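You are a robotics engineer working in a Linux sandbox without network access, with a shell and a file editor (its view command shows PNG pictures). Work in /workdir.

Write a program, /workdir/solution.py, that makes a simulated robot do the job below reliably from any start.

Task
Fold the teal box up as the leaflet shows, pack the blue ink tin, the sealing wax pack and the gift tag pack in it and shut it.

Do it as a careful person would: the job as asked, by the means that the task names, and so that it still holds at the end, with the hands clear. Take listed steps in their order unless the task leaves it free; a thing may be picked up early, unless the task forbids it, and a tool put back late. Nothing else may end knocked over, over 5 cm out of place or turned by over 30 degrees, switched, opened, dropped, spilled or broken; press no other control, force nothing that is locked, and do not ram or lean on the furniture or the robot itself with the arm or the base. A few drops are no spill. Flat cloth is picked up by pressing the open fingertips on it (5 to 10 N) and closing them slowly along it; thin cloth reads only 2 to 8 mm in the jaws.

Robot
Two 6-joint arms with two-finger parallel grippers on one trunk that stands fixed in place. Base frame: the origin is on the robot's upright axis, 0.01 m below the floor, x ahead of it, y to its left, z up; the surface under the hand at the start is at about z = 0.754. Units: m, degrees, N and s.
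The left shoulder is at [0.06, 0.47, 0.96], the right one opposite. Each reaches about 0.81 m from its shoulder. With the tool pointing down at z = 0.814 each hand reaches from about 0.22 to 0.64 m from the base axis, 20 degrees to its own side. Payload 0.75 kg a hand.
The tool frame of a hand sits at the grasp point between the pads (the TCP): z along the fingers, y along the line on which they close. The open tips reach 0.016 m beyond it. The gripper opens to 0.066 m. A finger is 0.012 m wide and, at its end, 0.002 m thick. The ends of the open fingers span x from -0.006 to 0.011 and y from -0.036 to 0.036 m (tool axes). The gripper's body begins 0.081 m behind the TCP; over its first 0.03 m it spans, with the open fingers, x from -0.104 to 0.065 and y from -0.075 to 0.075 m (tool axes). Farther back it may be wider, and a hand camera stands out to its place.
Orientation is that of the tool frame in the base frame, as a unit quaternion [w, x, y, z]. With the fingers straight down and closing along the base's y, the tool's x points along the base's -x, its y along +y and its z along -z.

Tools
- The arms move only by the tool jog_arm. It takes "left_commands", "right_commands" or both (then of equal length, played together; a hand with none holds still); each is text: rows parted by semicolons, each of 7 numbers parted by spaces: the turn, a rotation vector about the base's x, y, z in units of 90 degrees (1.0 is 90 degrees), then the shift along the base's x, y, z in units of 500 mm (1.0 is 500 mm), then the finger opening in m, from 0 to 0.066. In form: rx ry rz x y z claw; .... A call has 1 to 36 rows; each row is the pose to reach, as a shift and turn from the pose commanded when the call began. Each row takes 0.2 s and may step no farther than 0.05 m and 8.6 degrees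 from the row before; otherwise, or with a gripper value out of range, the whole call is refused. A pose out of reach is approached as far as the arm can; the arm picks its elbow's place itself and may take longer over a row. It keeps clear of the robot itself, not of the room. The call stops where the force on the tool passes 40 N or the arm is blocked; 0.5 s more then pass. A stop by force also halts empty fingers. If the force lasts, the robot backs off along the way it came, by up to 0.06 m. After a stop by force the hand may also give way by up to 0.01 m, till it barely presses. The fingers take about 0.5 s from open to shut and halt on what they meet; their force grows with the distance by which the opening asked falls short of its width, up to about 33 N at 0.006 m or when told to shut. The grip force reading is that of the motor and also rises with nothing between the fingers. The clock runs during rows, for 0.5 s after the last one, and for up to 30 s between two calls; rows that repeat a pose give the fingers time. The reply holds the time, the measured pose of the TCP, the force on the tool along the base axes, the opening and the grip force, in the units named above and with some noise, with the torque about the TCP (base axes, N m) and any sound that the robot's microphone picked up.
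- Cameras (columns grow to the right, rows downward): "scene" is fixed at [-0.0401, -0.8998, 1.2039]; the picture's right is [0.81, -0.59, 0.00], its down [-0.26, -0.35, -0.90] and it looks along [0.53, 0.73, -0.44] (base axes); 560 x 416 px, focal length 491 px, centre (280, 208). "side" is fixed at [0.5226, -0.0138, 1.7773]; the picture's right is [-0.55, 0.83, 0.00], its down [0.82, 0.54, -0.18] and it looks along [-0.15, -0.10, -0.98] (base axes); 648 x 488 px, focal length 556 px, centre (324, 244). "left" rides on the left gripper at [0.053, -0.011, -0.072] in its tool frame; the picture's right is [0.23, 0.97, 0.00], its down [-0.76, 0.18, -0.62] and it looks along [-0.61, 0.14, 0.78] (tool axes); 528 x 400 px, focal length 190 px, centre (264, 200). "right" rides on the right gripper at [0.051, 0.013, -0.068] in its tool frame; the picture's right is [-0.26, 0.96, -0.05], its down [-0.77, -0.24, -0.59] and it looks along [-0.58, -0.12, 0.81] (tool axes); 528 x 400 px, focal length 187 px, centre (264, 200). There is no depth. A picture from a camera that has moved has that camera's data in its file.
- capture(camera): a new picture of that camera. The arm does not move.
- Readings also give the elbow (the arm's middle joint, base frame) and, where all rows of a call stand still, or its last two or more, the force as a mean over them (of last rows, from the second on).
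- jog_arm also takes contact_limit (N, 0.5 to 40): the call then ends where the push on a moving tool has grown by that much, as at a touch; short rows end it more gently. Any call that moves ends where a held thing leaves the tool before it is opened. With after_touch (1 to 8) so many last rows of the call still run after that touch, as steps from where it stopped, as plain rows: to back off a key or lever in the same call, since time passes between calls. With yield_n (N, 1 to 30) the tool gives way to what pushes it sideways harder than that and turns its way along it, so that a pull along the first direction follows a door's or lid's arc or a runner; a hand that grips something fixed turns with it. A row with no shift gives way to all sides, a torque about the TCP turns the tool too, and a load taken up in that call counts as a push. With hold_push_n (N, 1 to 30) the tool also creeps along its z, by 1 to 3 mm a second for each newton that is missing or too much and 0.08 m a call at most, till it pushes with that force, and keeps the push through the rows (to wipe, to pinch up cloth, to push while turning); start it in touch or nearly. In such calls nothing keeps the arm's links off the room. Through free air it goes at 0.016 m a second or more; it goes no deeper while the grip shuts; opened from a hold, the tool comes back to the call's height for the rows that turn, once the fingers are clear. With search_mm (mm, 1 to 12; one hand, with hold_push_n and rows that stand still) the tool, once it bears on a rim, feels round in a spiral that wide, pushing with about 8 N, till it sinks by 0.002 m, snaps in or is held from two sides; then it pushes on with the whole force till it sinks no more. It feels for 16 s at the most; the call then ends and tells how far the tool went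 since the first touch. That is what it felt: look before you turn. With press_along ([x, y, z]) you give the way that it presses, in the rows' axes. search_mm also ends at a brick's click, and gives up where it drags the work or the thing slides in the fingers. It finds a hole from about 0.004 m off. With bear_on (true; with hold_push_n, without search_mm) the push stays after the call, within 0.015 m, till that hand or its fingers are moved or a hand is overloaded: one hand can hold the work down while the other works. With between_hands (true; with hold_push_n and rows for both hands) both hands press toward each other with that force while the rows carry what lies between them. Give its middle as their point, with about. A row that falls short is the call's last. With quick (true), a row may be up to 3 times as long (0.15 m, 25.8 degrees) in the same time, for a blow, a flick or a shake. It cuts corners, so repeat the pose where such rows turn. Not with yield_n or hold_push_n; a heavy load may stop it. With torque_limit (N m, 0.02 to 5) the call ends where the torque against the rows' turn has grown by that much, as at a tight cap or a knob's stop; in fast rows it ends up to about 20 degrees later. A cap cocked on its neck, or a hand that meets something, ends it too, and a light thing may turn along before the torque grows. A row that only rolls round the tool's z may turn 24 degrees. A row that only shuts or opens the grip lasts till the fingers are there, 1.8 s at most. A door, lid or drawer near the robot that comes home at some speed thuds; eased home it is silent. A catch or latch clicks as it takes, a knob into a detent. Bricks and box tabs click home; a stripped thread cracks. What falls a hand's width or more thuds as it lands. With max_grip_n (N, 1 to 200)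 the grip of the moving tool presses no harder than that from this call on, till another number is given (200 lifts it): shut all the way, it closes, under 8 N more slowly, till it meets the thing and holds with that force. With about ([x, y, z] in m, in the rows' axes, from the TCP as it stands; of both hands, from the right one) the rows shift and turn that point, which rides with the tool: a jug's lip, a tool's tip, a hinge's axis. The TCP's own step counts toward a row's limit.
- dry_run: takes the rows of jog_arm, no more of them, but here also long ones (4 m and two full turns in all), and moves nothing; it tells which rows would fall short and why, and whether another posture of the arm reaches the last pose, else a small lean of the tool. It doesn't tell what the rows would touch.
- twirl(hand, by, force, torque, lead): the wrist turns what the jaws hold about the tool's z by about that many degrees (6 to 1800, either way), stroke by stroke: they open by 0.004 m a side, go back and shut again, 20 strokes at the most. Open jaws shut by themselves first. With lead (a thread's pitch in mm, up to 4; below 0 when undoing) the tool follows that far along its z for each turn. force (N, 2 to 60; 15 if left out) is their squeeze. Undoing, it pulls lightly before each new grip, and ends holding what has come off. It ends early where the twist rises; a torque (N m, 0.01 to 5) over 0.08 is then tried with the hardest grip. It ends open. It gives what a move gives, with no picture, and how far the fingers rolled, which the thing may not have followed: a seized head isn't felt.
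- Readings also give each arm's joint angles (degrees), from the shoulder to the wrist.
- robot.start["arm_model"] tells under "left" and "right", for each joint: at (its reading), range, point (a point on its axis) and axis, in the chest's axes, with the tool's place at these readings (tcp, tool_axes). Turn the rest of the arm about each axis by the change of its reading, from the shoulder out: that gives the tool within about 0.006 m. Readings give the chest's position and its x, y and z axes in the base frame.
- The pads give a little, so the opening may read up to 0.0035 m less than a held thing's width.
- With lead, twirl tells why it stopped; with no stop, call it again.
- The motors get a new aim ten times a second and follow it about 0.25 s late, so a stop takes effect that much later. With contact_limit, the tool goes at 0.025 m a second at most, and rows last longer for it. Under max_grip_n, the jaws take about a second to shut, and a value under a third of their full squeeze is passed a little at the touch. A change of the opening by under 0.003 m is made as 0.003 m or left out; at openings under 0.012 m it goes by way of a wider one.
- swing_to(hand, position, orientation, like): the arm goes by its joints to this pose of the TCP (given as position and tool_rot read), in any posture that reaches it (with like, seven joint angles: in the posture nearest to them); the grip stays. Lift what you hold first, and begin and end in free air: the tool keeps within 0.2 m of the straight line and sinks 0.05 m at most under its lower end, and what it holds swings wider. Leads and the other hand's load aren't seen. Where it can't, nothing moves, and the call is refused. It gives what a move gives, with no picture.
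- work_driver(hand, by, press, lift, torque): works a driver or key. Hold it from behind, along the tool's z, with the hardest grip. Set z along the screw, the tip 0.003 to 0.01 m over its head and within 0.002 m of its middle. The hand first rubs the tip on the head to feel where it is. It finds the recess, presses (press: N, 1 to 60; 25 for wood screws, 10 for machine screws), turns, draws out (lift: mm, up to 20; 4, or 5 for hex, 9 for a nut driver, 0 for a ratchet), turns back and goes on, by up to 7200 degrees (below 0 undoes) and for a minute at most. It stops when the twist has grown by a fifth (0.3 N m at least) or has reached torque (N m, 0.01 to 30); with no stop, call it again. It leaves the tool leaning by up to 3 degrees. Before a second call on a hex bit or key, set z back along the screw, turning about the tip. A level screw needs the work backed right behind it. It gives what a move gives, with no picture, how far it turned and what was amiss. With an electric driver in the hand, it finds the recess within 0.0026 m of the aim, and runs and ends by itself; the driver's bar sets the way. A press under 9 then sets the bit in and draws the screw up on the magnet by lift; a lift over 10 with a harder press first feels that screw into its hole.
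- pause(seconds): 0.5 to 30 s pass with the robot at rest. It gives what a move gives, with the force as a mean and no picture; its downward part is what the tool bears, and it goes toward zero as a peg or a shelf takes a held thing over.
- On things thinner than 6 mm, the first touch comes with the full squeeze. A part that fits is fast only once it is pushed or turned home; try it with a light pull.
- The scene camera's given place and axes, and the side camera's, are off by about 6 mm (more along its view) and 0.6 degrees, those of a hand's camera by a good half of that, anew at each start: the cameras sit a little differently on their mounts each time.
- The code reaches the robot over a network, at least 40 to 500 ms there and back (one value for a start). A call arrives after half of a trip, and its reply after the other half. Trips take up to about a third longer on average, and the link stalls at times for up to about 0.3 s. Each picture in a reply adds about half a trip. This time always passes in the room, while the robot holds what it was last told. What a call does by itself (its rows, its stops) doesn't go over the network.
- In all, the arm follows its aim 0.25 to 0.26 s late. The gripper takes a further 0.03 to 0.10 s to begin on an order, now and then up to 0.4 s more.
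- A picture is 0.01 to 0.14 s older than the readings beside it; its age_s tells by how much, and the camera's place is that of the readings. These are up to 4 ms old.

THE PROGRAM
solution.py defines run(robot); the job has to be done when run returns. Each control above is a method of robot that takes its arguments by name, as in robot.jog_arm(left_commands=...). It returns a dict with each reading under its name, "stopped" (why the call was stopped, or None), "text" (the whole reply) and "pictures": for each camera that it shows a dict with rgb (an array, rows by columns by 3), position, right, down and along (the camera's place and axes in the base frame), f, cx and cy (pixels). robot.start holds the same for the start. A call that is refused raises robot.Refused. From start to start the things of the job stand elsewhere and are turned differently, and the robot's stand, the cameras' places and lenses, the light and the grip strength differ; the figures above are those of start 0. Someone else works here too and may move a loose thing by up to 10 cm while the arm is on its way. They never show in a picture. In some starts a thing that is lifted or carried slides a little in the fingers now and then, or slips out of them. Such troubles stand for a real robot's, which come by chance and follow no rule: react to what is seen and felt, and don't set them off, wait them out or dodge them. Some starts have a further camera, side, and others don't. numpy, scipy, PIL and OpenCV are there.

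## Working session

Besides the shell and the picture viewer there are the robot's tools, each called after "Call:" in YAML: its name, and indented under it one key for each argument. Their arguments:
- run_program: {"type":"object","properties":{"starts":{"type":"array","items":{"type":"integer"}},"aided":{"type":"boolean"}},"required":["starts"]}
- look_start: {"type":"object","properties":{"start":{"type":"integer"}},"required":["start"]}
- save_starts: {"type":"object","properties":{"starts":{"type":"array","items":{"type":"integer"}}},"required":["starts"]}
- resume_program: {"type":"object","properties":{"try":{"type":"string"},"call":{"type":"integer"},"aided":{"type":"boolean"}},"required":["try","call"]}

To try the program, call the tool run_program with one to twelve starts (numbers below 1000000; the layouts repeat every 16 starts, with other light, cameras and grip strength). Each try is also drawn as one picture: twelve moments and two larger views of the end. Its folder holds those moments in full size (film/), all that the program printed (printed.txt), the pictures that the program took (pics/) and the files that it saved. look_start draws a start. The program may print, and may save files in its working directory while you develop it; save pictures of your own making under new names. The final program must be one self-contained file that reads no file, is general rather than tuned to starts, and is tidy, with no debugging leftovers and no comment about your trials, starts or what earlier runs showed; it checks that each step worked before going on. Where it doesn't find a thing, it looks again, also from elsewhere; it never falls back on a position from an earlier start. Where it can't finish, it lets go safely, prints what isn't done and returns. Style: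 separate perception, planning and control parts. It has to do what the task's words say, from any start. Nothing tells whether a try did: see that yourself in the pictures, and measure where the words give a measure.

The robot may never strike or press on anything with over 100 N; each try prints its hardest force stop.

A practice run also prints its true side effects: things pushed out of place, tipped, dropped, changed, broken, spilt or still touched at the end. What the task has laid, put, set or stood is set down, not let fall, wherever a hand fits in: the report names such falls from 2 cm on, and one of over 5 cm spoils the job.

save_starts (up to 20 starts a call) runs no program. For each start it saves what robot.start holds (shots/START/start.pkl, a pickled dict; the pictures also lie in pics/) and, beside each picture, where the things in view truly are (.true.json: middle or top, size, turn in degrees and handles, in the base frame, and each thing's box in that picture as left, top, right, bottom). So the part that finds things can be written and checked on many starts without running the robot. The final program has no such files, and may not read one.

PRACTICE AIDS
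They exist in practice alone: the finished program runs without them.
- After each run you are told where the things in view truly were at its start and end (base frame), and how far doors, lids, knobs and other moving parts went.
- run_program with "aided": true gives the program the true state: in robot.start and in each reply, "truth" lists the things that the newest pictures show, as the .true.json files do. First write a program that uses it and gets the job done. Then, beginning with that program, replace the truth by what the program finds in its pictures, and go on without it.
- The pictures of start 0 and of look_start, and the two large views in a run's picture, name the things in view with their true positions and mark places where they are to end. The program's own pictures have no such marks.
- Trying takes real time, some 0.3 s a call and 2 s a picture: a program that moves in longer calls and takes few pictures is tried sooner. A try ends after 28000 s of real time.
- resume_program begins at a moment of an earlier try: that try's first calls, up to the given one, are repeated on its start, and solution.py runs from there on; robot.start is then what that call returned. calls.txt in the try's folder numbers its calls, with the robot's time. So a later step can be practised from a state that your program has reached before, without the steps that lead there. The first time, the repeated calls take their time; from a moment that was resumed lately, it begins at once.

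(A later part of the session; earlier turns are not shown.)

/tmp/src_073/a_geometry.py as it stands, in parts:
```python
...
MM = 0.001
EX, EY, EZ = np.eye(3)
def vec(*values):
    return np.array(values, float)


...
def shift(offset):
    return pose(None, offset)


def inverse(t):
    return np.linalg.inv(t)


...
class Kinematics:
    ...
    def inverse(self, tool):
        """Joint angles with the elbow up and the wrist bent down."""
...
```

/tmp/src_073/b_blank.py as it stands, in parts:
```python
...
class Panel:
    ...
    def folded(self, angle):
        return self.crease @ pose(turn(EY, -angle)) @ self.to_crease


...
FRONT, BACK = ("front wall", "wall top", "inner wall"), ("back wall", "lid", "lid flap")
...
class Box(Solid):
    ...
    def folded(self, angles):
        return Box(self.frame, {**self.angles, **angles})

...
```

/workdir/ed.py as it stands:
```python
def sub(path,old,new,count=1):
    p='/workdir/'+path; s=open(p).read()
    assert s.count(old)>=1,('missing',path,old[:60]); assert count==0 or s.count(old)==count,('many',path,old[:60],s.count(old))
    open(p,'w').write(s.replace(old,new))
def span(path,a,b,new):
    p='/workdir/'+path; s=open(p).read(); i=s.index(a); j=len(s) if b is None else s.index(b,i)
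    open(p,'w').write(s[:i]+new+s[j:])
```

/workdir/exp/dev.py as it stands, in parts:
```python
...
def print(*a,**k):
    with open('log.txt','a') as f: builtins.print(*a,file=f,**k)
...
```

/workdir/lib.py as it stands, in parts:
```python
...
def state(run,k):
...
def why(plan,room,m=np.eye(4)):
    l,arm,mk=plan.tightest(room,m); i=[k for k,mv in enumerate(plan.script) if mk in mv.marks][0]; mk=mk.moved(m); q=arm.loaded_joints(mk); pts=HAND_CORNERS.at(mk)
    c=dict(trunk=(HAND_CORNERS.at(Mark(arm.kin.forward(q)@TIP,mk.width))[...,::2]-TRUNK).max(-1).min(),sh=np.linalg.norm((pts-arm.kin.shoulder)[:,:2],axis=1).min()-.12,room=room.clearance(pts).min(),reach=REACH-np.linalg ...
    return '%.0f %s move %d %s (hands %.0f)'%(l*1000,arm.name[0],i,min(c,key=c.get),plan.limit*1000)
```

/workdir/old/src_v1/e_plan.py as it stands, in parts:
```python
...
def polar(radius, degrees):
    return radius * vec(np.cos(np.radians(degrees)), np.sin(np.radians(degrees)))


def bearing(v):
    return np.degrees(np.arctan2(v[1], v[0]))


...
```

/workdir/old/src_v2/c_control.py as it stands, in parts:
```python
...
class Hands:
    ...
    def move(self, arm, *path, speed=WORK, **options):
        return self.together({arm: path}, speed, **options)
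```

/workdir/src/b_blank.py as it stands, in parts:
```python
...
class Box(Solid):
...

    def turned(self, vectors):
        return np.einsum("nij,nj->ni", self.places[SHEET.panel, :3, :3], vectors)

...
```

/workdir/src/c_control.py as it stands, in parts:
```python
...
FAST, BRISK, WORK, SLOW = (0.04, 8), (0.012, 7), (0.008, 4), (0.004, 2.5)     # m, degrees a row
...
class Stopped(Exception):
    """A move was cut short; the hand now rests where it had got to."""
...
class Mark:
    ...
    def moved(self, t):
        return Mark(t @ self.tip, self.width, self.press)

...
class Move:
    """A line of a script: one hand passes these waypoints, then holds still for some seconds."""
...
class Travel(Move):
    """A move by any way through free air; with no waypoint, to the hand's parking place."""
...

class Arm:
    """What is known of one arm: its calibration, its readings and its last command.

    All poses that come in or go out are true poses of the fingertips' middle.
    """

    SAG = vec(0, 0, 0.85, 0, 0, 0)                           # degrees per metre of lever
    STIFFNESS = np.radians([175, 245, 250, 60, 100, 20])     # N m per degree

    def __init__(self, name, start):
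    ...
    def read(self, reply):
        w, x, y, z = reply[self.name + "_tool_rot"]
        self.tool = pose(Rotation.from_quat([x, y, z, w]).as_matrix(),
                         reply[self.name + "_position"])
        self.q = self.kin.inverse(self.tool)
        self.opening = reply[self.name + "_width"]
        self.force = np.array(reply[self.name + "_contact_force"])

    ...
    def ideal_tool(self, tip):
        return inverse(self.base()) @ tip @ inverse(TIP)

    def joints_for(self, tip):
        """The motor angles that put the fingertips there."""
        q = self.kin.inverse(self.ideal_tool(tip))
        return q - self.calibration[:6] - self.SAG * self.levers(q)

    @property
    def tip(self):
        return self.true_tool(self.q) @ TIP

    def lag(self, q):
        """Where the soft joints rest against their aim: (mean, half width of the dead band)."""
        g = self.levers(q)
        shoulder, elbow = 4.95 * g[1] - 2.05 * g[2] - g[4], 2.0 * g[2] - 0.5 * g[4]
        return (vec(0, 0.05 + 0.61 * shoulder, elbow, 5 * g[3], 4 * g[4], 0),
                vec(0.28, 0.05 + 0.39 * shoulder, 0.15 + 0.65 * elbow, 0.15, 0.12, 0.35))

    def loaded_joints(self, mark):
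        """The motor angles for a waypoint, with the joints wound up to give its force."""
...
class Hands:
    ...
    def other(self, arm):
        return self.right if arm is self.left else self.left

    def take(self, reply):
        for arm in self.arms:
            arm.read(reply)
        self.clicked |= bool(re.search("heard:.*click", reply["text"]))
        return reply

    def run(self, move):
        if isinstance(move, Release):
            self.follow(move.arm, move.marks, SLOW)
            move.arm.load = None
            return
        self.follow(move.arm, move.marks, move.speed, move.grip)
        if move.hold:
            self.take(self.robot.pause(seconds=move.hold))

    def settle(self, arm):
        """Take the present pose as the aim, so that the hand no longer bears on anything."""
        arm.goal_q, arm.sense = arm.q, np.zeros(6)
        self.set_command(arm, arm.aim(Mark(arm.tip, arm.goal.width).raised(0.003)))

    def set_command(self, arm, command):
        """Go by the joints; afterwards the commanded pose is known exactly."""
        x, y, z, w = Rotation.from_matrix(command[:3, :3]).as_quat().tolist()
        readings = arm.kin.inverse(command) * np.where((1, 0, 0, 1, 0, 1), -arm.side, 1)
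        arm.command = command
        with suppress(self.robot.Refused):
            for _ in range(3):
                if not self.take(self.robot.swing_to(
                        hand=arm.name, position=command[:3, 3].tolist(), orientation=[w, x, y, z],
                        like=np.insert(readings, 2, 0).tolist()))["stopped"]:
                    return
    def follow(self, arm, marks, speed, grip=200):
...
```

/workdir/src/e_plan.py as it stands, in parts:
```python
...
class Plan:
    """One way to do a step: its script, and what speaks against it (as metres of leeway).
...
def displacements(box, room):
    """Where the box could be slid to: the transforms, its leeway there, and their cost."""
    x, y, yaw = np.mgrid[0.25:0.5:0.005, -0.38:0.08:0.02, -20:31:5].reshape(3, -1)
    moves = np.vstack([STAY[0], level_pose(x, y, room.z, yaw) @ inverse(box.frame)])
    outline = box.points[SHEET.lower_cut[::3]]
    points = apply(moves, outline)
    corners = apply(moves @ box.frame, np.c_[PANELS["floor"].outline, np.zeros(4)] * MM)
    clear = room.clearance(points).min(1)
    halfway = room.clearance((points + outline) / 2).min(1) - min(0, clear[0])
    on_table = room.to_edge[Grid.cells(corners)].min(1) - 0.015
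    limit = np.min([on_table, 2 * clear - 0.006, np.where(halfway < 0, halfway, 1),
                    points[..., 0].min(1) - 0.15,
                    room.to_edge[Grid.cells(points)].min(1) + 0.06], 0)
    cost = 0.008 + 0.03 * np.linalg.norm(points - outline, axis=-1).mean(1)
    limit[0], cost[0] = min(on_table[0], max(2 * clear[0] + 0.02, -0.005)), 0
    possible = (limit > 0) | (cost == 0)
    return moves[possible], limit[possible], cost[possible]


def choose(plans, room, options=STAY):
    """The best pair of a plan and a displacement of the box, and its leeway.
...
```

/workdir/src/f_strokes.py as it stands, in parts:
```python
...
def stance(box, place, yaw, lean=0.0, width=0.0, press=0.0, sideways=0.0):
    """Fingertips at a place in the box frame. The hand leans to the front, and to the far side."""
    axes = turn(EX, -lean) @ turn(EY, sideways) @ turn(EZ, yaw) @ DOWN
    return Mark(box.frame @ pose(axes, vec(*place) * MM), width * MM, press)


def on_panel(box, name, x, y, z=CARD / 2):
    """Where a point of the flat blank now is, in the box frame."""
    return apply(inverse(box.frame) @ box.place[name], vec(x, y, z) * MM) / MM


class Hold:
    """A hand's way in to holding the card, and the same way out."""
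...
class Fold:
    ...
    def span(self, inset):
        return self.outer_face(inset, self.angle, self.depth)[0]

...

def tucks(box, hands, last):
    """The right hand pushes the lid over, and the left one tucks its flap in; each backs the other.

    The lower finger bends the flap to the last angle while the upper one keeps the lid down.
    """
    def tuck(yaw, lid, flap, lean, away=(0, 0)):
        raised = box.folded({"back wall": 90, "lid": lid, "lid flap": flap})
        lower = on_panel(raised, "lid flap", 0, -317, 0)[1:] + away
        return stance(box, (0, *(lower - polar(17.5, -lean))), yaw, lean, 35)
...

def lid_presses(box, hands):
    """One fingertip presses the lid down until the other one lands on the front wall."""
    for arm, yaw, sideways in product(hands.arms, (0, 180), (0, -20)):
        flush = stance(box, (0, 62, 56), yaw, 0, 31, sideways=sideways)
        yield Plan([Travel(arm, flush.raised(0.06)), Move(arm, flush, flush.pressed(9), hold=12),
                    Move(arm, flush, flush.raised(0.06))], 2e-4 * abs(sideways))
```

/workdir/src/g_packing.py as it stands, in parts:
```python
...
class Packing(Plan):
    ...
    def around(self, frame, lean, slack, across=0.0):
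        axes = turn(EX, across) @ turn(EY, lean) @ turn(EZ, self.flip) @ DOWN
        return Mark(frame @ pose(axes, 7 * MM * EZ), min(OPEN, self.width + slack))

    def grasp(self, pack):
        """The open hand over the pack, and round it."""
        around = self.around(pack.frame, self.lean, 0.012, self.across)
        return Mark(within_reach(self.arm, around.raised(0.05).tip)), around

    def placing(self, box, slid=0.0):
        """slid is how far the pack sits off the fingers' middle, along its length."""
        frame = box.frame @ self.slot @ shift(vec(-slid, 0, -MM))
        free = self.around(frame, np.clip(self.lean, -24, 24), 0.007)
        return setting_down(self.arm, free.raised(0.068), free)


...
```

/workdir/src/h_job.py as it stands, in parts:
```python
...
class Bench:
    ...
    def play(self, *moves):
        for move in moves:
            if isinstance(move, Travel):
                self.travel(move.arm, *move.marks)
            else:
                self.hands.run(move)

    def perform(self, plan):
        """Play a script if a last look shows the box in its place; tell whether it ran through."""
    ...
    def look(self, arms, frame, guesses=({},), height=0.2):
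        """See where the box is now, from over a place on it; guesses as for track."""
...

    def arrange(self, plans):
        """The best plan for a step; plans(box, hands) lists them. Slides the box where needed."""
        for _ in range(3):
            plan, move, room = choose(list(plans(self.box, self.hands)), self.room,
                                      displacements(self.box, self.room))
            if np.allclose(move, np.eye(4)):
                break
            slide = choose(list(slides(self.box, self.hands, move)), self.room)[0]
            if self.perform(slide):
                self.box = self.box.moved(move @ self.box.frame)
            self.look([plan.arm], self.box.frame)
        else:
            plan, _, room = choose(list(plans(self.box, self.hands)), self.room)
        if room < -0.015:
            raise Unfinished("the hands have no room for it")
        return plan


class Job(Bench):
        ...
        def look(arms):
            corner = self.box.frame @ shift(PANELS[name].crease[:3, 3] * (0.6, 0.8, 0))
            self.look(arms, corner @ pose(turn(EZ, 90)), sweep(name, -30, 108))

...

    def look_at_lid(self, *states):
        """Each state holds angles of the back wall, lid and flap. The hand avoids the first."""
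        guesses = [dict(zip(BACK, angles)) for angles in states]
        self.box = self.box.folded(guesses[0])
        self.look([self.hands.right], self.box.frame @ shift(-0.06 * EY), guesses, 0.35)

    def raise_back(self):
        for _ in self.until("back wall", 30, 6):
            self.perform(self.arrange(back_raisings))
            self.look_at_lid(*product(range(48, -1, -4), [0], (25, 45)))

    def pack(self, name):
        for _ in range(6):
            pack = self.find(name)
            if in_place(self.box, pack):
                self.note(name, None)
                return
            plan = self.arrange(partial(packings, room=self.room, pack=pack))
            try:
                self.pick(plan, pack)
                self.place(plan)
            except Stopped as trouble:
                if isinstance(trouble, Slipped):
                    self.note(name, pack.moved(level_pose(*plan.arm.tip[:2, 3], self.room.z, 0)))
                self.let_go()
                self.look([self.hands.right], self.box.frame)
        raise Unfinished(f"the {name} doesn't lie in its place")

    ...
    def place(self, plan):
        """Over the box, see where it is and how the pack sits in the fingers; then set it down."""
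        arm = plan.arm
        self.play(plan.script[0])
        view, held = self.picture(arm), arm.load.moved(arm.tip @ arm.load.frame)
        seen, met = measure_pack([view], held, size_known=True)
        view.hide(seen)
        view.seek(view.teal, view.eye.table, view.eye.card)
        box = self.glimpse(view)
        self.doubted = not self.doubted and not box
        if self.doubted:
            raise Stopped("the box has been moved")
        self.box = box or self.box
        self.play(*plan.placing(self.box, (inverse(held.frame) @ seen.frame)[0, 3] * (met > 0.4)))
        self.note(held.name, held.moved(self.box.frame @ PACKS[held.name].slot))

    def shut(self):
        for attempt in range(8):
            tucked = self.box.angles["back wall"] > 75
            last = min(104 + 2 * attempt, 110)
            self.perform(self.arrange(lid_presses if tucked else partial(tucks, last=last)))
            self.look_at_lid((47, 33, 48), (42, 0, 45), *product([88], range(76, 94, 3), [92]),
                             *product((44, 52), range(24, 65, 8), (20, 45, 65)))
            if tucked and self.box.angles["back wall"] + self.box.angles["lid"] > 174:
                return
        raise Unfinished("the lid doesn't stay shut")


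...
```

```bash
cd /workdir && for r in 073_start2 073_start4 073_start6 073_start9 073_start13 074_start21 074_start26 074_start27 074_start29 074_start31; do echo $r; tail -5 runs/$r/log.txt | head -4 | sed 's/  */ /g' | cut -c1-110; done; W=130 ./seg 074 24 shut | grep -v '| [lr] e' 
```

```text
073_start2
 [l0 25] 724 glimpse 0.79 moved -0 1 0 err -3 -4 -0.4
 727 WT=92 LF=86 lid=92 | box 2 5 1 | l e -3 -1 1 w32 g0 F 1 -4 15
 729 BW=88 | box 2 5 1 | l e -3 -2 1 w31 g0 F 0 -0 -4
 734 met 0.88 moved -0 2 0 err -2 -3 -0.5 BW 89/88 lid 92/92 LF 92/86
073_start4
 [l0 25] 703 glimpse 0.79 moved 1 -0 -0 err -1 -1 -0.3
 706 LF=87 lid=92 BW=88 | box 2 1 -0 | l e 1 -0 -1 w31 g0 F 1 -2 15
 708 | box 2 1 -0 | l e 1 -0 -1 w31 g0 F -0 0 -3
 713 met 0.80 moved -1 1 -0 err -3 1 -0.1 BW 89/88 lid 91/92 LF 92/87
073_start6
 [l0 25] 683 glimpse 0.90 moved -1 2 0 err -1 5 0.5
 686 LF=86 lid=92 | box 1 -3 -0 | l e -1 -1 -0 w31 g0 F 1 -5 14
 688 | box 1 -3 -0 | l e -1 -0 0 w30 g0 F 0 1 -4
 693 met 0.82 moved -0 2 0 err -1 5 0.7 BW 89/88 lid 92/92 LF 92/86
073_start9
 [l0 25] 729 glimpse 0.77 moved 3 1 0 err 5 1 0.1
 732 LF=87 lid=92 | box -2 0 -0 | l e -3 0 -0 w31 g0 F -1 4 14
 734 | box -2 0 -0 | l e -3 -0 -1 w31 g0 F -0 0 -3
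 739 met 0.84 moved -1 4 0 err 1 4 0.2 BW 88/88 lid 92/92 LF 92/87
073_start13
 [l0 25] 715 glimpse 0.68 moved 2 -0 0 err -0 1 -0.6
 718 LF=87 lid=92 | box 2 -1 1 | l e -4 -0 -0 w31 g0 F 1 0 16
 720 | box 2 -1 1 | l e -3 -1 0 w31 g0 F -1 1 -4
 725 met 0.86 moved -1 -0 0 err -3 1 -0.2 BW 89/88 lid 90/92 LF 92/87
074_start21
 [l0 25] 877 glimpse 0.70 moved 1 1 0 err 2 3 0.5
 880 LF=88 lid=92 BW=88 | box -1 -1 -0 | l e -4 -2 -0 w31 g0 F -3 3 14
 882 | box -1 -1 -0 | l e -4 -2 -0 w32 g0 F 0 -1 -4
 887 met 0.82 moved 0 2 0 err 1 3 0.6 BW 88/88 lid 92/92 LF 92/88
074_start26
 [r6 25] 701 glimpse 0.83 moved -3 0 0 err -5 -0 0.1
 704 LF=87 lid=92 | box 3 0 -0 | r e -3 1 -1 w32 g0 F 0 -1 13
 706 | box 3 0 -0 | r e -2 1 -1 w32 g0 F -0 -1 -4
 710 met 0.89 moved -0 0 0 err -3 -0 0.0 BW 88/88 lid 92/92 LF 92/87
074_start27
 [r6 25] 827 glimpse 0.51 moved -1 1 -0 err -3 2 -0.1
 830 LF=88 lid=92 | box 2 -1 0 | r e 0 -1 -1 w31 g0 F -1 -1 10
 832 | box 2 -1 -0 | r e 1 1 1 w31 g0 F 1 -1 -4
 836 met 0.86 moved -0 0 0 err -2 1 -0.0 BW 89/88 lid 90/92 LF 92/88
074_start29
 [l0 25] 846 glimpse 0.48 moved 4 1 -0 err 3 -0 -0.5
 849 LF=87 lid=92 BW=88 | box 1 1 0 | l e -2 -0 -0 w31 g0 F 0 0 16
 851 | box 1 1 0 | l e -2 -2 1 w31 g0 F -0 1 -4
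 856 met 0.81 moved -1 0 0 err -1 -1 -0.3 BW 87/88 lid 92/92 LF 92/87
074_start31
 [l0 25] 670 glimpse 0.80 moved -1 -1 0 err -0 4 0.7
 673 LF=87 lid=92 | box -1 -6 -0 | l e -2 0 -0 w31 g0 F -2 3 14
 675 | box -1 -6 -0 | l e -1 -2 -0 w31 g0 F 1 -1 -3
 680 met 0.81 moved -0 -0 0 err 1 5 1.0 BW 89/88 lid 92/92 LF 92/87
== shut the lid: [r0 8] 663 glimpse 0.22 moved 1 8 0 err 1 9 -0.4 lid 1/12 LF 25/35
 667 met 0.64 moved 0 0 1 err 0 1 0.9 BW 41/36 lid 3/12 LF 45/35
 698 met 0.79 moved 1 19 0 err 0 1 0.6 BW 50/49 lid 42/43 LF 46/44
 [r0 23] 700 glimpse 0.81 moved 0 1 0 err 0 2 0.8
 729 met 0.83 moved 1 14 0 err 0 0 0.5 BW 51/49 lid 42/44 LF 65/45
 [r0 25 -> 405 -60 -20] [l3 25] 732 glimpse 0.90 moved 3 -2 -1 err 3 -2 -0.5 LF 65/45
 743 met 0.55 moved 1 5 1 err 1 1 0.0 LF 65/45
 747 met 0.55 moved 1 5 1 err 1 1 0.1 LF 65/45
 [r0 25] 749 glimpse 0.65 moved 0 -2 0 err 1 -1 -0.0 LF 65/45
 778 met 0.85 moved 2 23 0 err 1 1 0.0 BW 51/50 lid 45/45 LF 45/45
 [r0 25] 780 glimpse 0.89 moved 0 0 0 err 0 0 -0.3
 809 met 0.82 moved 5 19 0 err 1 1 0.2 BW 51/50 lid 44/45 LF 44/47
 [r0 25 -> 430 -60 -20] [l3 25] 812 glimpse 0.82 moved 3 -2 -1 err 4 -1 -0.5
 823 met 0.50 moved 0 4 0 err 2 1 -0.2
 827 met 0.33 moved 0 4 0 err 1 1 -0.1
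 841 met 0.26 moved -1 3 0 err 1 -1 -0.0
 846 met 0.52 moved 2 2 0 err 3 1 -0.3
 [r0 25] 848 glimpse 0.58 moved 0 -4 -1 err 2 -3 -1.3
 877 met 0.81 moved 1 24 1 err 0 1 0.6 BW 51/50 lid 45/45 LF 45/47
 [r0 24] 879 glimpse 0.88 moved 0 -1 0 err 0 0 0.1
 908 met 0.77 moved 7 18 0 err 1 4 0.0 BW 47/50 lid 48/45 LF 44/47
 [r0 25 -> 455 -60 -15] [l3 25] 911 glimpse 0.70 moved 3 -4 0 err 5 0 -0.4
 922 met 0.24 moved 1 5 0 err 2 5 0.1
 926 met 0.48 moved 0 0 0 err 2 0 -0.2
 940 met 0.30 moved 1 0 0 err 2 0 0.1
 944 met 0.39 moved 0 -5 0 err 2 -4 0.2

FAILED the box can't be made out
```

```bash
cd /workdir && W=150 ./seg 074 24 'sides|lock|wax' | grep -v '| [lr] e'; W=150 ./seg 074 29 'tin'; grep -h 'pack met' runs/07[34]*/log.txt | grep -v slot | awk '{print $9,$10,$11,$12,$13,$14}' | sed 's/err.*//' | sort | uniq -c | sort -k3 | awk '{printf "%s ", $0}' | sed 's/  */ /g; s/size//g; s/\.//g'
```

```text
== fold the sides up: [r10 19] [r11 11] [r10 19] 53 glimpse 0.66 moved 0 -2 0 err 2 -1 -0.2
 ! 57 stopped in row 14 (right hand): the held thing left the tool
 64 met 0.83 moved -10 -3 0 err 2 0 0.2 FS 15/16
 [r10 25] 66 glimpse 0.69 moved 0 0 0 err 2 0 -0.0
 76 met 0.77 moved -9 -2 0 err 2 0 -0.1 FS 27/27
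 [r10 25] 78 glimpse 0.75 moved 0 0 0 err 2 0 -0.2
 85 met 0.79 moved -15 -3 1 err 2 0 0.0 FS 37/37
 [r10 15] 87 glimpse 0.69 moved 0 0 0 err 2 0 -0.1
 94 met 0.79 moved -3 -1 1 err 2 0 0.3 FS 59/58
 [r10 12] 96 glimpse 0.83 moved 0 0 0 err 3 0 0.2
 ! 100 stopped in row 1 (right hand): the held thing left the tool
 ! 102 stopped (right hand): the held thing left the tool
 109 met 0.76 moved 1 -2 0 err 1 0 -0.1 FS 88/89 FFE -1/-31 FBE 1/-31
 [r11 25 -> 415 -180 5] [r12 25] 111 glimpse 0.22 moved 0 -60 0 err 1 -60 0.4 FFE -1/-31 FBE 1/-31
 115 met 0.71 moved 0 0 0 err 2 1 -0.3 FFE -1/-31 FBE 1/-31
 [r11 25 -> 415 -180 5] [r12 25] 123 met 0.72 moved 0 2 0 err 1 1 -0.2 FFE -1/-31 FBE 1/-31
 [r11 25] 125 glimpse 0.83 moved 1 0 1 err 2 1 0.3 FFE -1/-31
 ! 129 stopped in row 14 (right hand): the held thing left the tool
 136 met 0.70 moved 9 2 0 err 1 0 -0.2 FFE -1/-31 FBE 1/-31 NS 13/17
 [r11 25] 138 glimpse 0.74 moved 1 0 0 err 2 0 0.1 FFE -1/-31
 147 met 0.72 moved 8 1 0 err 2 1 -0.1 FFE -1/-31 FBE 1/-31 NS 29/30
 [r11 25] 149 glimpse 0.74 moved 1 1 0 err 2 1 0.2 FFE -1/-31
 ! 151 stopped in row 12 (right hand): the held thing left the tool
 158 met 0.68 moved 5 2 0 err 1 1 -0.0 FFE -1/-31 FBE 1/-31 NS 53/52
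 [r11 24] 160 glimpse 0.86 moved 0 0 0 err 2 1 -0.0 FFE -1/-31 FBE 1/-31
 167 met 0.85 moved 4 1 0 err 2 1 -0.1 FFE -1/-31 FBE 1/-31 NS 63/62
 [r17 24] 169 glimpse 0.83 moved 0 1 0 err 2 2 -0.1 FBE 1/-31
 177 met 0.76 moved 4 2 0 err 2 1 -0.0 FFE -1/-31 FBE 1/-31 NS 85/83 NBE -0/-8
MARK call 178 t 345.6
== lock the front wall: [l8 13 -> 355 -180 -10] [r16 25] 287 glimpse 0.43 moved 3 -37 0 err 4 -36 0.3
 294 met 0.82 moved 1 -1 0 err 2 0 -0.1
 307 met 0.77 moved 0 -2 0 err 1 0 0.1
 [l8 10] 309 glimpse 0.63 moved 0 -4 0 err 2 -4 0.3
 ! 321 stopped in row 4 (left hand): the held thing left the tool
 ! 325 stopped in row 2 (left hand): the held thing left the tool
 ! 353 heard: click, click
 370 met 0.77 moved 3 3 -1 err 2 2 0.1 FW 90/90 WT 90/90 IW 90/89
MARK call 371 t 784.9
== pack the sealing wax pack: 584 pack met 0.94 moved 0 1 0 size [98. 28. 18.] err [ 2. -2. -1.] -1
 [l7 25 -> 395 -40 -20] [r9 25] 587 glimpse 0.67 moved 0 1 0 err 3 0 -0.9
 595 met 0.60 moved 2 -4 0 err 3 -1 0.0 LF 25/35
 [l7 23] 597 pack met 0.70 moved 0 0 0 size [98. 28. 18.] err [ 2. -2. -1.] -0
 ! 602 stopped in row 12 (left hand): the held thing left the tool
 611 met 0.68 moved -3 2 0 err 0 1 -0.3 lid 1/12
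 616 pack met 0.93 moved 1 1 1 size [98. 29. 18.] err [-2. 1. -4.] 1 tilt 6
 [l7 25] 618 pack met 0.55 moved 0 -2 -2 size [98. 29. 18.] err [-2. -1. -4.] -1 tilt 6
 625 pack met 0.47 moved -2 1 0 size [98. 29. 18.] err [-3. 1. -6.] 3 tilt 24
 625 glimpse 0.39 moved 2 1 0 err 2 1 -0.7 lid 1/12
 635 pack met 0.76 moved -1 -1 -3 size [100. 30. 17.] err [-2. -2. -2.] 0 slot -3 2 -2
MARK call 636 t 1352.8
== pack the blue ink tin: 586 pack met 0.81 moved -2 1 5 size [65. 43. 18.] err [-2. -2. -3.] -0
 [l13 25] 588 pack met 0.80 moved 1 0 -1 size [65. 43. 18.] err [-1. -2. -3.] -1
 589 | box 0 0 0 | l e 0 -1 -1 w55 g0 F 1 -1 2
 591 | box 0 0 0 | l e 1 -1 -2 w45 g8 F 1 -1 4
 ! 592 stopped in row 4 (left hand): the held thing left the tool
 601 met 0.67 moved 0 -1 0 err 0 0 -0.6
 606 pack met 0.90 moved 3 0 -4 size [64. 43. 18.] err [-2. -2. -1.] 1
 [l13 25] 608 pack met 0.85 moved 0 0 -1 size [64. 43. 18.] err [-2. -2. -1.] -0
 609 | box 0 0 1 | l e 0 1 0 w55 g0 F 2 -2 2
 611 | box 0 0 1 | l e 0 2 -1 w45 g8 F -2 2 4
 612 | box 0 0 1 | l e 0 1 -1 w45 g8 F 0 1 -4
 614 pack met 0.27 moved -2 -1 -2 size [64. 43. 18.] err [ 0. -2. 1.] -2 tilt 1
 614 glimpse 0.80 moved -1 0 0 err -1 0 -0.2
 616 BW=41 | box 1 0 0 | l e -1 -1 1 w45 g8 F 0 -1 4
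 617 | box 1 0 0 | l e 0 -1 1 w50 g0 F 1 -3 0
 618 | box 1 0 0 | l e 0 0 0 w50 g0 F 0 1 -4
 623 pack met 0.90 moved 1 -1 0 size [66. 45. 18.] err [-1. -0. -2.] -1 slot 0 0 -1
MARK call 624 t 1539.1
 1 -0 -0  [103 30 18] 1 1 -0  [106 32 19] 1 -2 -0  [68 46 18] 1 -0 -0  [69 46 18] 1 2 -0  [74 49 18] 1 1 -0  [78 43 18] 1 -1 -0  [80 45 18] 1 -0 -0  [83 46 18] 1 0 -0  [83 46 18] 1 -1 -0  [93 27 18] 1 0 -0  [94 27 18] 1 0 -0  [97 29 18] 1 0 -0  [99 29 18] 1 0 -1  [101 29 18] 1 -0 -1  [105 31 18] 1 -0 -1  [64 43 18] 1 -0 -1  [65 43 18] 1 0 -1  [65 43 18] 1 -0 -1  [67 42 18] 1 -2 -1  [67 44 18] 1 -0 -1  [71 47 18] 1 -1 -1  [79 44 18] 1 -0 -1  [79 46 19] 1 0 -1  [82 46 18] 1 0 -1  [84 47 18] 1 -0 -1  [93 28 18] 1 1 -2  [67 41 18] 1 -2 -2  [98 29 18] 1 1 0  [100 30 18] 1 -0 0  [103 30 18] 1 -1 0  [108 32 18] 1 1 0  [69 43 17] 1 -1 0  [73 48 18] 1 -3 0  [75 42 18] 1 0 0  [76 43 18] 1 0 0  [81 46 18] 1 1 0  [93 27 18] 1 1 0  [97 28 19] 1 0 0  [98 28 18] 1 met 081 moved -2 1 5 1 met 086 moved -1 -2 1 1 met 086 moved -1 1 5 1 met 087 moved -3 -1 5 1 met 088 moved -1 1 -2 1 met 088 moved -3 1 0 1 met 089 moved -0 -0 2 1 met 090 moved -1 -0 -1 1 met 090 moved 1 1 2 1 met 091 moved -0 -1 2 1 met 091 moved -3 1 3 1 met 091 moved 1 -2 3 1 met 091 moved 2 -2 4 1 met 091 moved 2 0 3 1 met 092 moved -1 0 3 1 met 092 moved 0 -0 -1 1 met 093 moved 0 -2 1 1 met 093 moved 1 0 8 1 met 093 moved 1 1 2 1 met 093 moved 3 -0 2 1 met 093 moved 3 -2 1 1 met 094 moved -0 -1 6 1 met 094 moved -0 -2 1 1 met 094 moved -0 0 -0 1 met 094 moved -1 0 -1 1 met 094 moved -1 1 2 1 met 094 moved -2 -0 -4 1 met 094 moved -2 -2 -2 1 met 094 moved -2 3 -3 1 met 094 moved 0 -2 -1 1 met 094 moved 0 1 0 1 met 094 moved 1 -2 -2 1 met 094 moved 1 1 -2 1 met 094 moved 1 1 2 1 met 094 moved 2 0 3 1 met 095 moved -0 0 1 1 met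 095 moved -1 -2 -2 1 met 095 moved -1 1 -2 1 met 095 moved 1 -1 0 1 met 095 moved 2 -0 -2 1 met 095 moved 2 -0 0 1 met 095 moved 2 -1 -1 1 met 095 moved 2 0 0 1 met 095 moved 2 1 -2 1 met 095 moved 3 -1 2 1 -1 1  [66 43 18] 1 -0 1  [68 45 18] 1 0 1  [69 46 18] 1 -0 1  [72 47 18] 1 -1 1  [78 44 18] 1 0 1  [79 45 18] 1 -0 1  [82 46 18] 1  [100 30 18] 1  [101 29 18] 2  [103 30 18] 1  [105 31 18] 1  [106 32 19] 1  [108 32 18] 2  [64 43 18] 1  [65 43 18] 1  [66 43 18] 1  [67 41 18] 1  [67 42 18] 1  [67 44 18] 1  [68 45 18] 1  [68 46 18] 1  [69 43 17] 2  [69 46 18] 1  [71 47 18] 1  [72 47 18] 1  [73 48 18] 1  [74 49 18] 1  [75 42 18] 1  [76 43 18] 1  [78 43 18] 1  [78 44 18] 1  [79 44 18] 1  [79 45 18] 1  [79 46 19] 1  [80 45 18] 1  [81 46 18] 2  [82 46 18] 2  [83 46 18] 1  [84 47 18] 2  [93 27 18] 1  [93 28 18] 1  [94 27 18] 1  [97 28 19] 1  [97 29 18] 2  [98 29 18] 1  [99 29 18] 
```

```bash
cd /workdir && cp -r src /tmp/src_074 && ./py - <<'E'
from ed import *
C='src/c_control.py'; F='src/f_strokes.py'; H='src/h_job.py'; G='src/g_packing.py'
sub(C,'''class Arm:
''','''class Thread(Move):
    """A move against a spring whose last step goes down behind an edge.

    Where that step is blocked it is tried again, each time farther on by the nudge.
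    """

    def __init__(self, arm, *marks, nudge):
        super().__init__(arm, *marks)
        self.nudge = nudge


class Arm:
''')
sub(C,'''            move.arm.load = None
            return
        self.follow(move.arm, move.marks, move.speed, move.grip)
        if move.hold:
            self.take(self.robot.pause(seconds=move.hold))
''','''            move.arm.load = None
        elif isinstance(move, Thread):
            self.thread(move.arm, move.marks, move.nudge)
        else:
            self.follow(move.arm, move.marks, move.speed, move.grip)
        if move.hold:
            self.take(self.robot.pause(seconds=move.hold))

    def thread(self, arm, marks, nudge):
        """What the joints give sideways at one waypoint is added to the next."""
        (*way, top, bottom), given = marks, np.zeros(3)
        for k in range(4):
            for mark in [mark.moved(shift(k * nudge)) for mark in (*way, top, top)]:
                self.follow(arm, [mark.moved(shift(given))], WORK)
                given[:2] = (given + 0.9 * (mark.tip - arm.tip)[:3, 3])[:2].clip(-0.025, 0.025)
            self.follow(arm, [bottom.moved(shift(k * nudge + given))], WORK)
            if arm.tip[2, 3] < bottom.tip[2, 3] + 0.005:
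                return
            way = []
        raise Stopped("the way down is blocked")
''')
span(F,'def tucks(box','def lid_presses','''def tucks(box, hands):
    """The right hand pushes the lid over, and the left one tucks its flap in; each backs the other.

    The lower finger bends the flap and leads it in; then the upper one pushes the lid down.
    """
    (left, right), (wall, lid, flap) = hands.arms, map(box.angles.get, BACK)
    standing, flap = 90 if lid < 15 else 85, np.clip(flap, 40, 56)

    def on_flap(yaw, slope, bend, lean, width=54, away=0):
        """slope is the lid's, against the table."""
        slope = min(slope, max(180 - wall - lid, 11))
        raised = box.folded(dict(zip(BACK, (standing, 180 - slope - standing, bend))))
        lower = on_panel(raised, "lid flap", 0, -314, 0)[1:] + (away, 0)
        return stance(box, (0, *(lower - polar(width / 2, -lean))), yaw, lean, width)

    def on_lid(yaw, z, lean, width):
        return stance(box, (0, *(vec(44, z) + polar(width / 2, -lean))), yaw, lean, width)

    def backing(arm, *places):
        return [stance(box, (0, y, z), -90, 45 * arm.side, 56) for y, z in places]

    push, upright = partial(lid_push, box, 166 if lid < 15 else 125), min(50, 2 * lid)
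    swing = [push(*angles) for angles in (*np.linspace((wall, lid), (90, upright), 7),
                                          *np.linspace((91, upright), (91, 60), 7))]
    before = Hold(left, *backing(left, (150, 85), (105, 44), (87, 44)))
    for lower, upper in ((partial(on_flap, yaw), partial(on_lid, yaw)) for yaw in (0, 180)):
        bend = [lower(*angles, 45) for angles in np.linspace((26, flap + 15), (23, 102), 5)]
        yield Plan([Travel(right, push(wall, lid, 45).raised(0.05)), *before.begin,
                    Move(right, push(wall, lid, 30), *swing, speed=BRISK), before.release,
                    Travel(left, lower(36, flap, 60, 35, 60)),
                    Move(left, *[lower(slope, flap + 5, 60, 35) for slope in (36, 31, 27)]),
                    Move(right, push(91, 50), *backing(right, (-50, 135), (-115, 75)), speed=BRISK),
                    Move(right, *backing(right, (-110, 42), (-81, 42))),
                    Thread(left, *bend, lower(21, 104, 45, 33), lower(11.5, 104, 45, 33),
                           nudge=-0.004 * box.frame[:3, 1]),
                    Move(left, upper(82, 22, 36), upper(78, 20, 58), upper(56, 26, 58), hold=3),
                    Move(left, upper(105, 26, 58), speed=BRISK),
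                    Move(right, *backing(right, (-125, 42), (-210, 110)), speed=BRISK), Travel(left)])


''')
sub(H,'''        for attempt in range(8):
            tucked = self.box.angles["back wall"] > 75
            last = min(104 + 2 * attempt, 110)
            self.perform(self.arrange(lid_presses if tucked else partial(tucks, last=last)))
''','''        for _ in range(8):
            tucked = self.box.ajar < 12
            self.perform(self.arrange(lid_presses if tucked else tucks))
''')
sub(H,'''self.box.angles["back wall"] + self.box.angles["lid"] > 174''','self.box.ajar < 5')
sub('src/b_blank.py','''    def turned(self, vectors):''','''    @property
    def ajar(self):
        return 180 - self.angles["back wall"] - self.angles["lid"]

    def turned(self, vectors):''')
sub(F,"max(180 - wall - lid, 11)","max(box.ajar, 11)")
sub('src/e_plan.py','''    possible = (limit > 0) | (cost == 0)''','''    possible = (limit > 0) & (box.ajar > 45) | (cost == 0)''')
# release width
sub(G,'''    def placing(self, box, slid=0.0):
        """slid is how far the pack sits off the fingers' middle, along its length."""
        frame = box.frame @ self.slot @ shift(vec(-slid, 0, -MM))
        free = self.around(frame, np.clip(self.lean, -24, 24), 0.007)
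''','''    def placing(self, box, slid=0.0, gripped=0.0):
        """slid is how far the pack sits off the fingers' middle, gripped how wide they feel it."""
        frame = box.frame @ self.slot @ shift(vec(-slid, 0, -MM))
        free = self.around(frame, np.clip(self.lean, -24, 24), max(gripped - self.width, 0) + 0.008)
''')
sub(G,"self.around(pack.frame, self.lean, 0.012, self.across)","self.around(pack.frame, self.lean, 0.015, self.across)")
sub(H,'''        self.play(*plan.placing(self.box, (inverse(held.frame) @ seen.frame)[0, 3] * (met > 0.4)))
''','''        slid = (inverse(held.frame) @ seen.frame)[0, 3] * (met > 0.4)
        self.play(*plan.placing(self.box, slid, arm.opening))
''')
# look with the lid up
sub(H,'''            self.look([plan.arm], self.box.frame)
        else:''','''            self.look_over(plan.arm)
        else:''')
sub(H,'''                self.look([self.hands.right], self.box.frame)
''','''                self.look_over(self.hands.right)
''')
sub(H,'''    def arrange(self, plans):''','''    def look_at_lid(self, *states):
        """Each state holds angles of the back wall, lid and flap. The hand avoids the first."""
        guesses = [dict(zip(BACK, angles)) for angles in states]
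        self.box = self.box.folded(guesses[0])
        self.look([self.hands.right], self.box.frame @ shift(-0.06 * EY), guesses, 0.35)

    def look_over(self, arm):
        if self.box.ajar < 120:
            self.look_at_lid(list(map(self.box.angles.get, BACK)))
        else:
            self.look([arm], self.box.frame)

    def arrange(self, plans):''')
s=open(H).read(); a=s.rindex('    def look_at_lid'); b=s.index('    def raise_back'); open(H,'w').write(s[:a]+s[b:])
E
cat > tmp/tk.py <<'E'
from lib import *
for run in sys.argv[1:]:
    run=run.replace('_','_start'); J=state(run,14); P=list(tucks(J.box,J.hands))
    p,m,l=choose(P,J.room,displacements(J.box,J.room)); F=m@J.box.frame
    print(run,'%.0f'%(l*1000),(J.box.frame[:2,3]*1000).round(),'->',(F[:2,3]*1000).round(),round(bearing(F[:2,0])),why(p,J.room,m),[round(J.box.angles[k]) for k in BACK])
E
./py tmp/tk.py 073_2 073_4 073_6 073_9 073_13 074_21 074_23 074_24 074_26 074_27 074_29 074_31; ./sum 073 -m | grep -o '^[^ ]*\|pgtp[^|]*' | paste - - | head -12
```

```text
073_start2 9 [371. -42.] -> [395. -20.] 15 25 l move 9 wrist (hands 9) [42, 2, 25]
073_start4 9 [476. -23.] -> [460. -40.] 15 26 r move 3 reach (hands 9) [43, 1, 25]
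073_start6 7 [372. -41.] -> [380. -20.] 10 26 l move 9 wrist (hands 7) [42, -1, 44]
073_start9 7 [371. -42.] -> [400. -20.] 15 26 l move 9 wrist (hands 7) [39, 2, 45]
073_start13 8 [331. -79.] -> [331. -79.] 15 8 l move 9 wrist (hands 9) [41, 2, 25]
074_start21 9 [358. -42.] -> [370. -40.] 10 27 l move 9 wrist (hands 9) [40, 1, 25]
074_start23 7 [384. -83.] -> [384. -83.] -5 53 l move 2 room (hands 7) [40, 1, 44]
074_start24 8 [393. -42.] -> [393. -42.] -20 8 r move 0 sh (hands 9) [42, 1, 25]
074_start26 9 [ 318. -120.] -> [ 340. -140.] -10 25 r move 3 sh (hands 9) [39, 2, 25]
074_start27 9 [ 281. -100.] -> [ 285. -120.] 0 25 l move 9 wrist (hands 9) [42, 0, 25]
074_start29 7 [329. -78.] -> [340. -80.] 5 32 l move 9 wrist (hands 7) [39, 2, 45]
074_start31 7 [345. -43.] -> [345. -43.] 0 31 l move 10 room (hands 7) [40, 2, 46]
073_start2	pgtp:1 @642
073_start4	pgtp:1+1s @624
073_start6	pgtp:1 @636
073_start9	pgtp:1 @682
073_start10	073_start12
073_start13	pgtp:1 @675
073_start14	pgtp:0 L-31 => the hands have no room for it 1265.9
073_start15	pgtp:1 @670
```

```bash
cd /workdir && ./py - <<'E'
from ed import *
F='src/f_strokes.py'
sub(F,'''    (left, right), (wall, lid, flap) = hands.arms, map(box.angles.get, BACK)
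    standing, flap = 90 if lid < 15 else 85, np.clip(flap, 40, 56)
''','''    (left, right), wall, lid = hands.arms, box.angles["back wall"], box.angles["lid"]
    standing = 90 if lid < 15 else 85
''')
sub(F,"(26, flap + 15)","(26, 60)"); sub(F,"lower(36, flap, 60, 35, 60)","lower(36, 45, 60, 35, 60)"); sub(F,"flap + 5, 60","50, 60")
E
./mk a
```

```text
(no output)
```

Call:
resume_program:
  try: "074_start24"
  call: 661
  aided: true

```text
start 24: the program ran to its end; ended at 1532 s after 58 calls; force stops 0; side effects: none; picture: runs/075_start24/film.png
truly, at the start (base frame, m): teal box middle [0.396, -0.152, 0.744], turned -171.0 degrees; blue ink tin middle [0.536, 0.102, 0.756], turned 77.0 degrees; teal box inside top [0.397, -0.153, 0.746], turned -171.0 degrees; sealing wax pack middle [0.481, 0.188, 0.756], turned -142.0 degrees; gift tag pack middle [0.46, 0.256, 0.756], turned 52.0 degrees; teal box front wall middle [0.379, -0.045, 0.744], turned to -0.0 degrees (shut 90.0, open 0.0); teal box right front ear middle [0.26, -0.065, 0.744], turned to -0.0 degrees (shut 90.0, open 0.0); teal box right side middle [0.277, -0.171, 0.744], turned to 0.0 degrees (shut 90.0, open 0.0); teal box wall top middle [0.375, -0.015, 0.744], turned to -0.0 degrees (shut 90.0, open 0.0); teal box inner wall middle [0.37, 0.014, 0.744], turned to -0.0 degrees (shut 90.0, open 0.0); picking tray middle [0.485, 0.175, 0.749], turned 26.0 degrees; teal box back wall middle [0.413, -0.259, 0.744], turned to -0.0 degrees (shut 90.0, open 0.0); teal box right back ear middle [0.294, -0.277, 0.744], turned to 0.0 degrees (shut 90.0, open 0.0); teal box left front ear middle [0.498, -0.026, 0.744], turned to -0.0 degrees (shut 90.0, open 0.0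); teal box left side middle [0.515, -0.133, 0.744], turned to 0.0 degrees (shut 90.0, open 0.0); teal box left back ear middle [0.532, -0.239, 0.744], turned to 0.0 degrees (shut 90.0, open 0.0)
truly, at the end (base frame, m): teal box middle [0.395, -0.035, 0.744], turned 161.0 degrees; teal box inside top [0.394, -0.037, 0.746], turned 161.0 degrees; sealing wax pack middle [0.384, -0.086, 0.755], turned 158.0 degrees; gift tag pack middle [0.432, -0.035, 0.755], turned 70.0 degrees; teal box back wall middle [0.368, -0.113, 0.771], turned to 87.6 degrees (shut 90.0, open 0.0); teal box left back ear middle [0.43, -0.131, 0.771], turned to 89.5 degrees (shut 90.0, open 0.0); picking tray middle [0.491, 0.181, 0.749], turned 29.0 degrees; teal box right back ear middle [0.308, -0.088, 0.771], turned to 89.5 degrees (shut 90.0, open 0.0); teal box right front ear middle [0.36, 0.06, 0.771], turned to 89.6 degrees (shut 90.0, open 0.0); teal box lid middle [0.393, -0.042, 0.797], turned to 92.5 degrees (shut 90.0, open 0.0); teal box wall top middle [0.421, 0.039, 0.797], turned to 90.3 degrees (shut 90.0, open 0.0); teal box left lid wing middle [0.476, -0.068, 0.777], turned to 95.9 degrees (shut 90.0, open 0.0); lotion bottle middle [0.685, 0.329, 0.829], turned -127.0 degrees; teal box front wall middle [0.422, 0.042, 0.771], turned to 89.5 degrees (shut 90.0, open 0.0)
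truly, parts that move: teal box front wall turns from 90 (shut) to 0 (open) degrees: -0 at the start, -3 to 90.4 on the way, 89.5 at the end; teal box right front ear turns from 90 (shut) to 0 (open) degrees: -0 at the start, -18.8 to 142 on the way, 89.6 at the end; teal box right side turns from 90 (shut) to 0 (open) degrees: 0 at the start, 0 to 142.3 on the way, 90 at the end; teal box wall top turns from 90 (shut) to 0 (open) degrees: -0 at the start, -0.1 to 97.8 on the way, 90.3 at the end; teal box inner wall turns from 90 (shut) to 0 (open) degrees: -0 at the start, -0 to 110.3 on the way, 88.9 at the end; teal box back wall turns from 90 (shut) to 0 (open) degrees: -0 at the start, -1.6 to 90.5 on the way, 87.6 at the end; teal box right back ear turns from 90 (shut) to 0 (open) degrees: 0 at the start, -18.8 to 154.4 on the way, 89.5 at the end; teal box left front ear turns from 90 (shut) to 0 (open) degrees: -0 at the start, -54.9 to 141.5 on the way, 89.6 at the end
shut the lid |  l e -1 -2 0 w32 g0 F 1 -0 -4
  717 met 0.80 moved 0 0 0 err 1 2 0.2 BW 88/88 lid 92/92 LF 92/87
MARK call 718 t 1529.3
```

```bash
cd /workdir; W=120 ./seg 075 24 shut | head -50
```

```text
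== shut the lid: [r0 8] 663 glimpse 0.21 moved 1 8 0 err 1 9 -0.3 lid 1/12 LF 25/35
 667 met 0.65 moved 0 0 1 err 0 1 0.8 BW 41/36 lid 2/12 LF 45/35
 [r0 7] 671 WT=90 FW=90 IW=89 NFE=90 FFE=90 LF=35 NS=90 FS=90 lid=12 fwing=96 | box 0 -2 -1 | l e 1 0 0 w55 g0 F -7 3 3
 674 LF=45 lid=60 nwing=94 | box -1 -3 0 | r e 0 1 2 w58 g0 F -2 -8 1
 676 | box -1 -3 -1 | l e 0 -1 0 w55 g0 F 7 -1 -5
 679 lid=64 | box -1 -3 0 | l e 0 -1 1 w35 g0 F 0 -1 3
 681 BW=90 FBE=90 NBE=91 | box -1 -3 0 | r e 0 1 2 w58 g0 F 1 0 3
 683 LF=47 | box 1 1 0 | r e 2 -2 -1 w58 g0 F -2 -7 3
 692 LF=106 BW=87 lid=79 | box -1 3 0 | l e 5 4 4 w33 g0 F -1 3 3
 695 LF=88 NBE=90 lid=92 | box -1 7 0 | l e -1 0 0 w58 g0 F 0 0 4
 697 | box -1 7 0 | l e 0 -1 1 w58 g0 F 1 -1 -4
 699 | box 0 7 0 | r e -2 0 0 w58 g0 F 2 4 -3
 704 met 0.78 moved 1 9 0 err 1 2 0.1 BW 88/88 lid 91/92 LF 92/88
 [l1 25] 707 glimpse 0.86 moved 0 -1 0 err 1 1 -0.0
 710 | box -1 -1 0 | l e -2 -2 1 w32 g0 F -1 0 14
 712 | box -1 -1 0 | l e -1 -2 0 w32 g0 F 1 0 -4
 717 met 0.80 moved 0 0 0 err 1 2 0.2 BW 88/88 lid 92/92 LF 92/87
MARK call 718 t 1529.3
```

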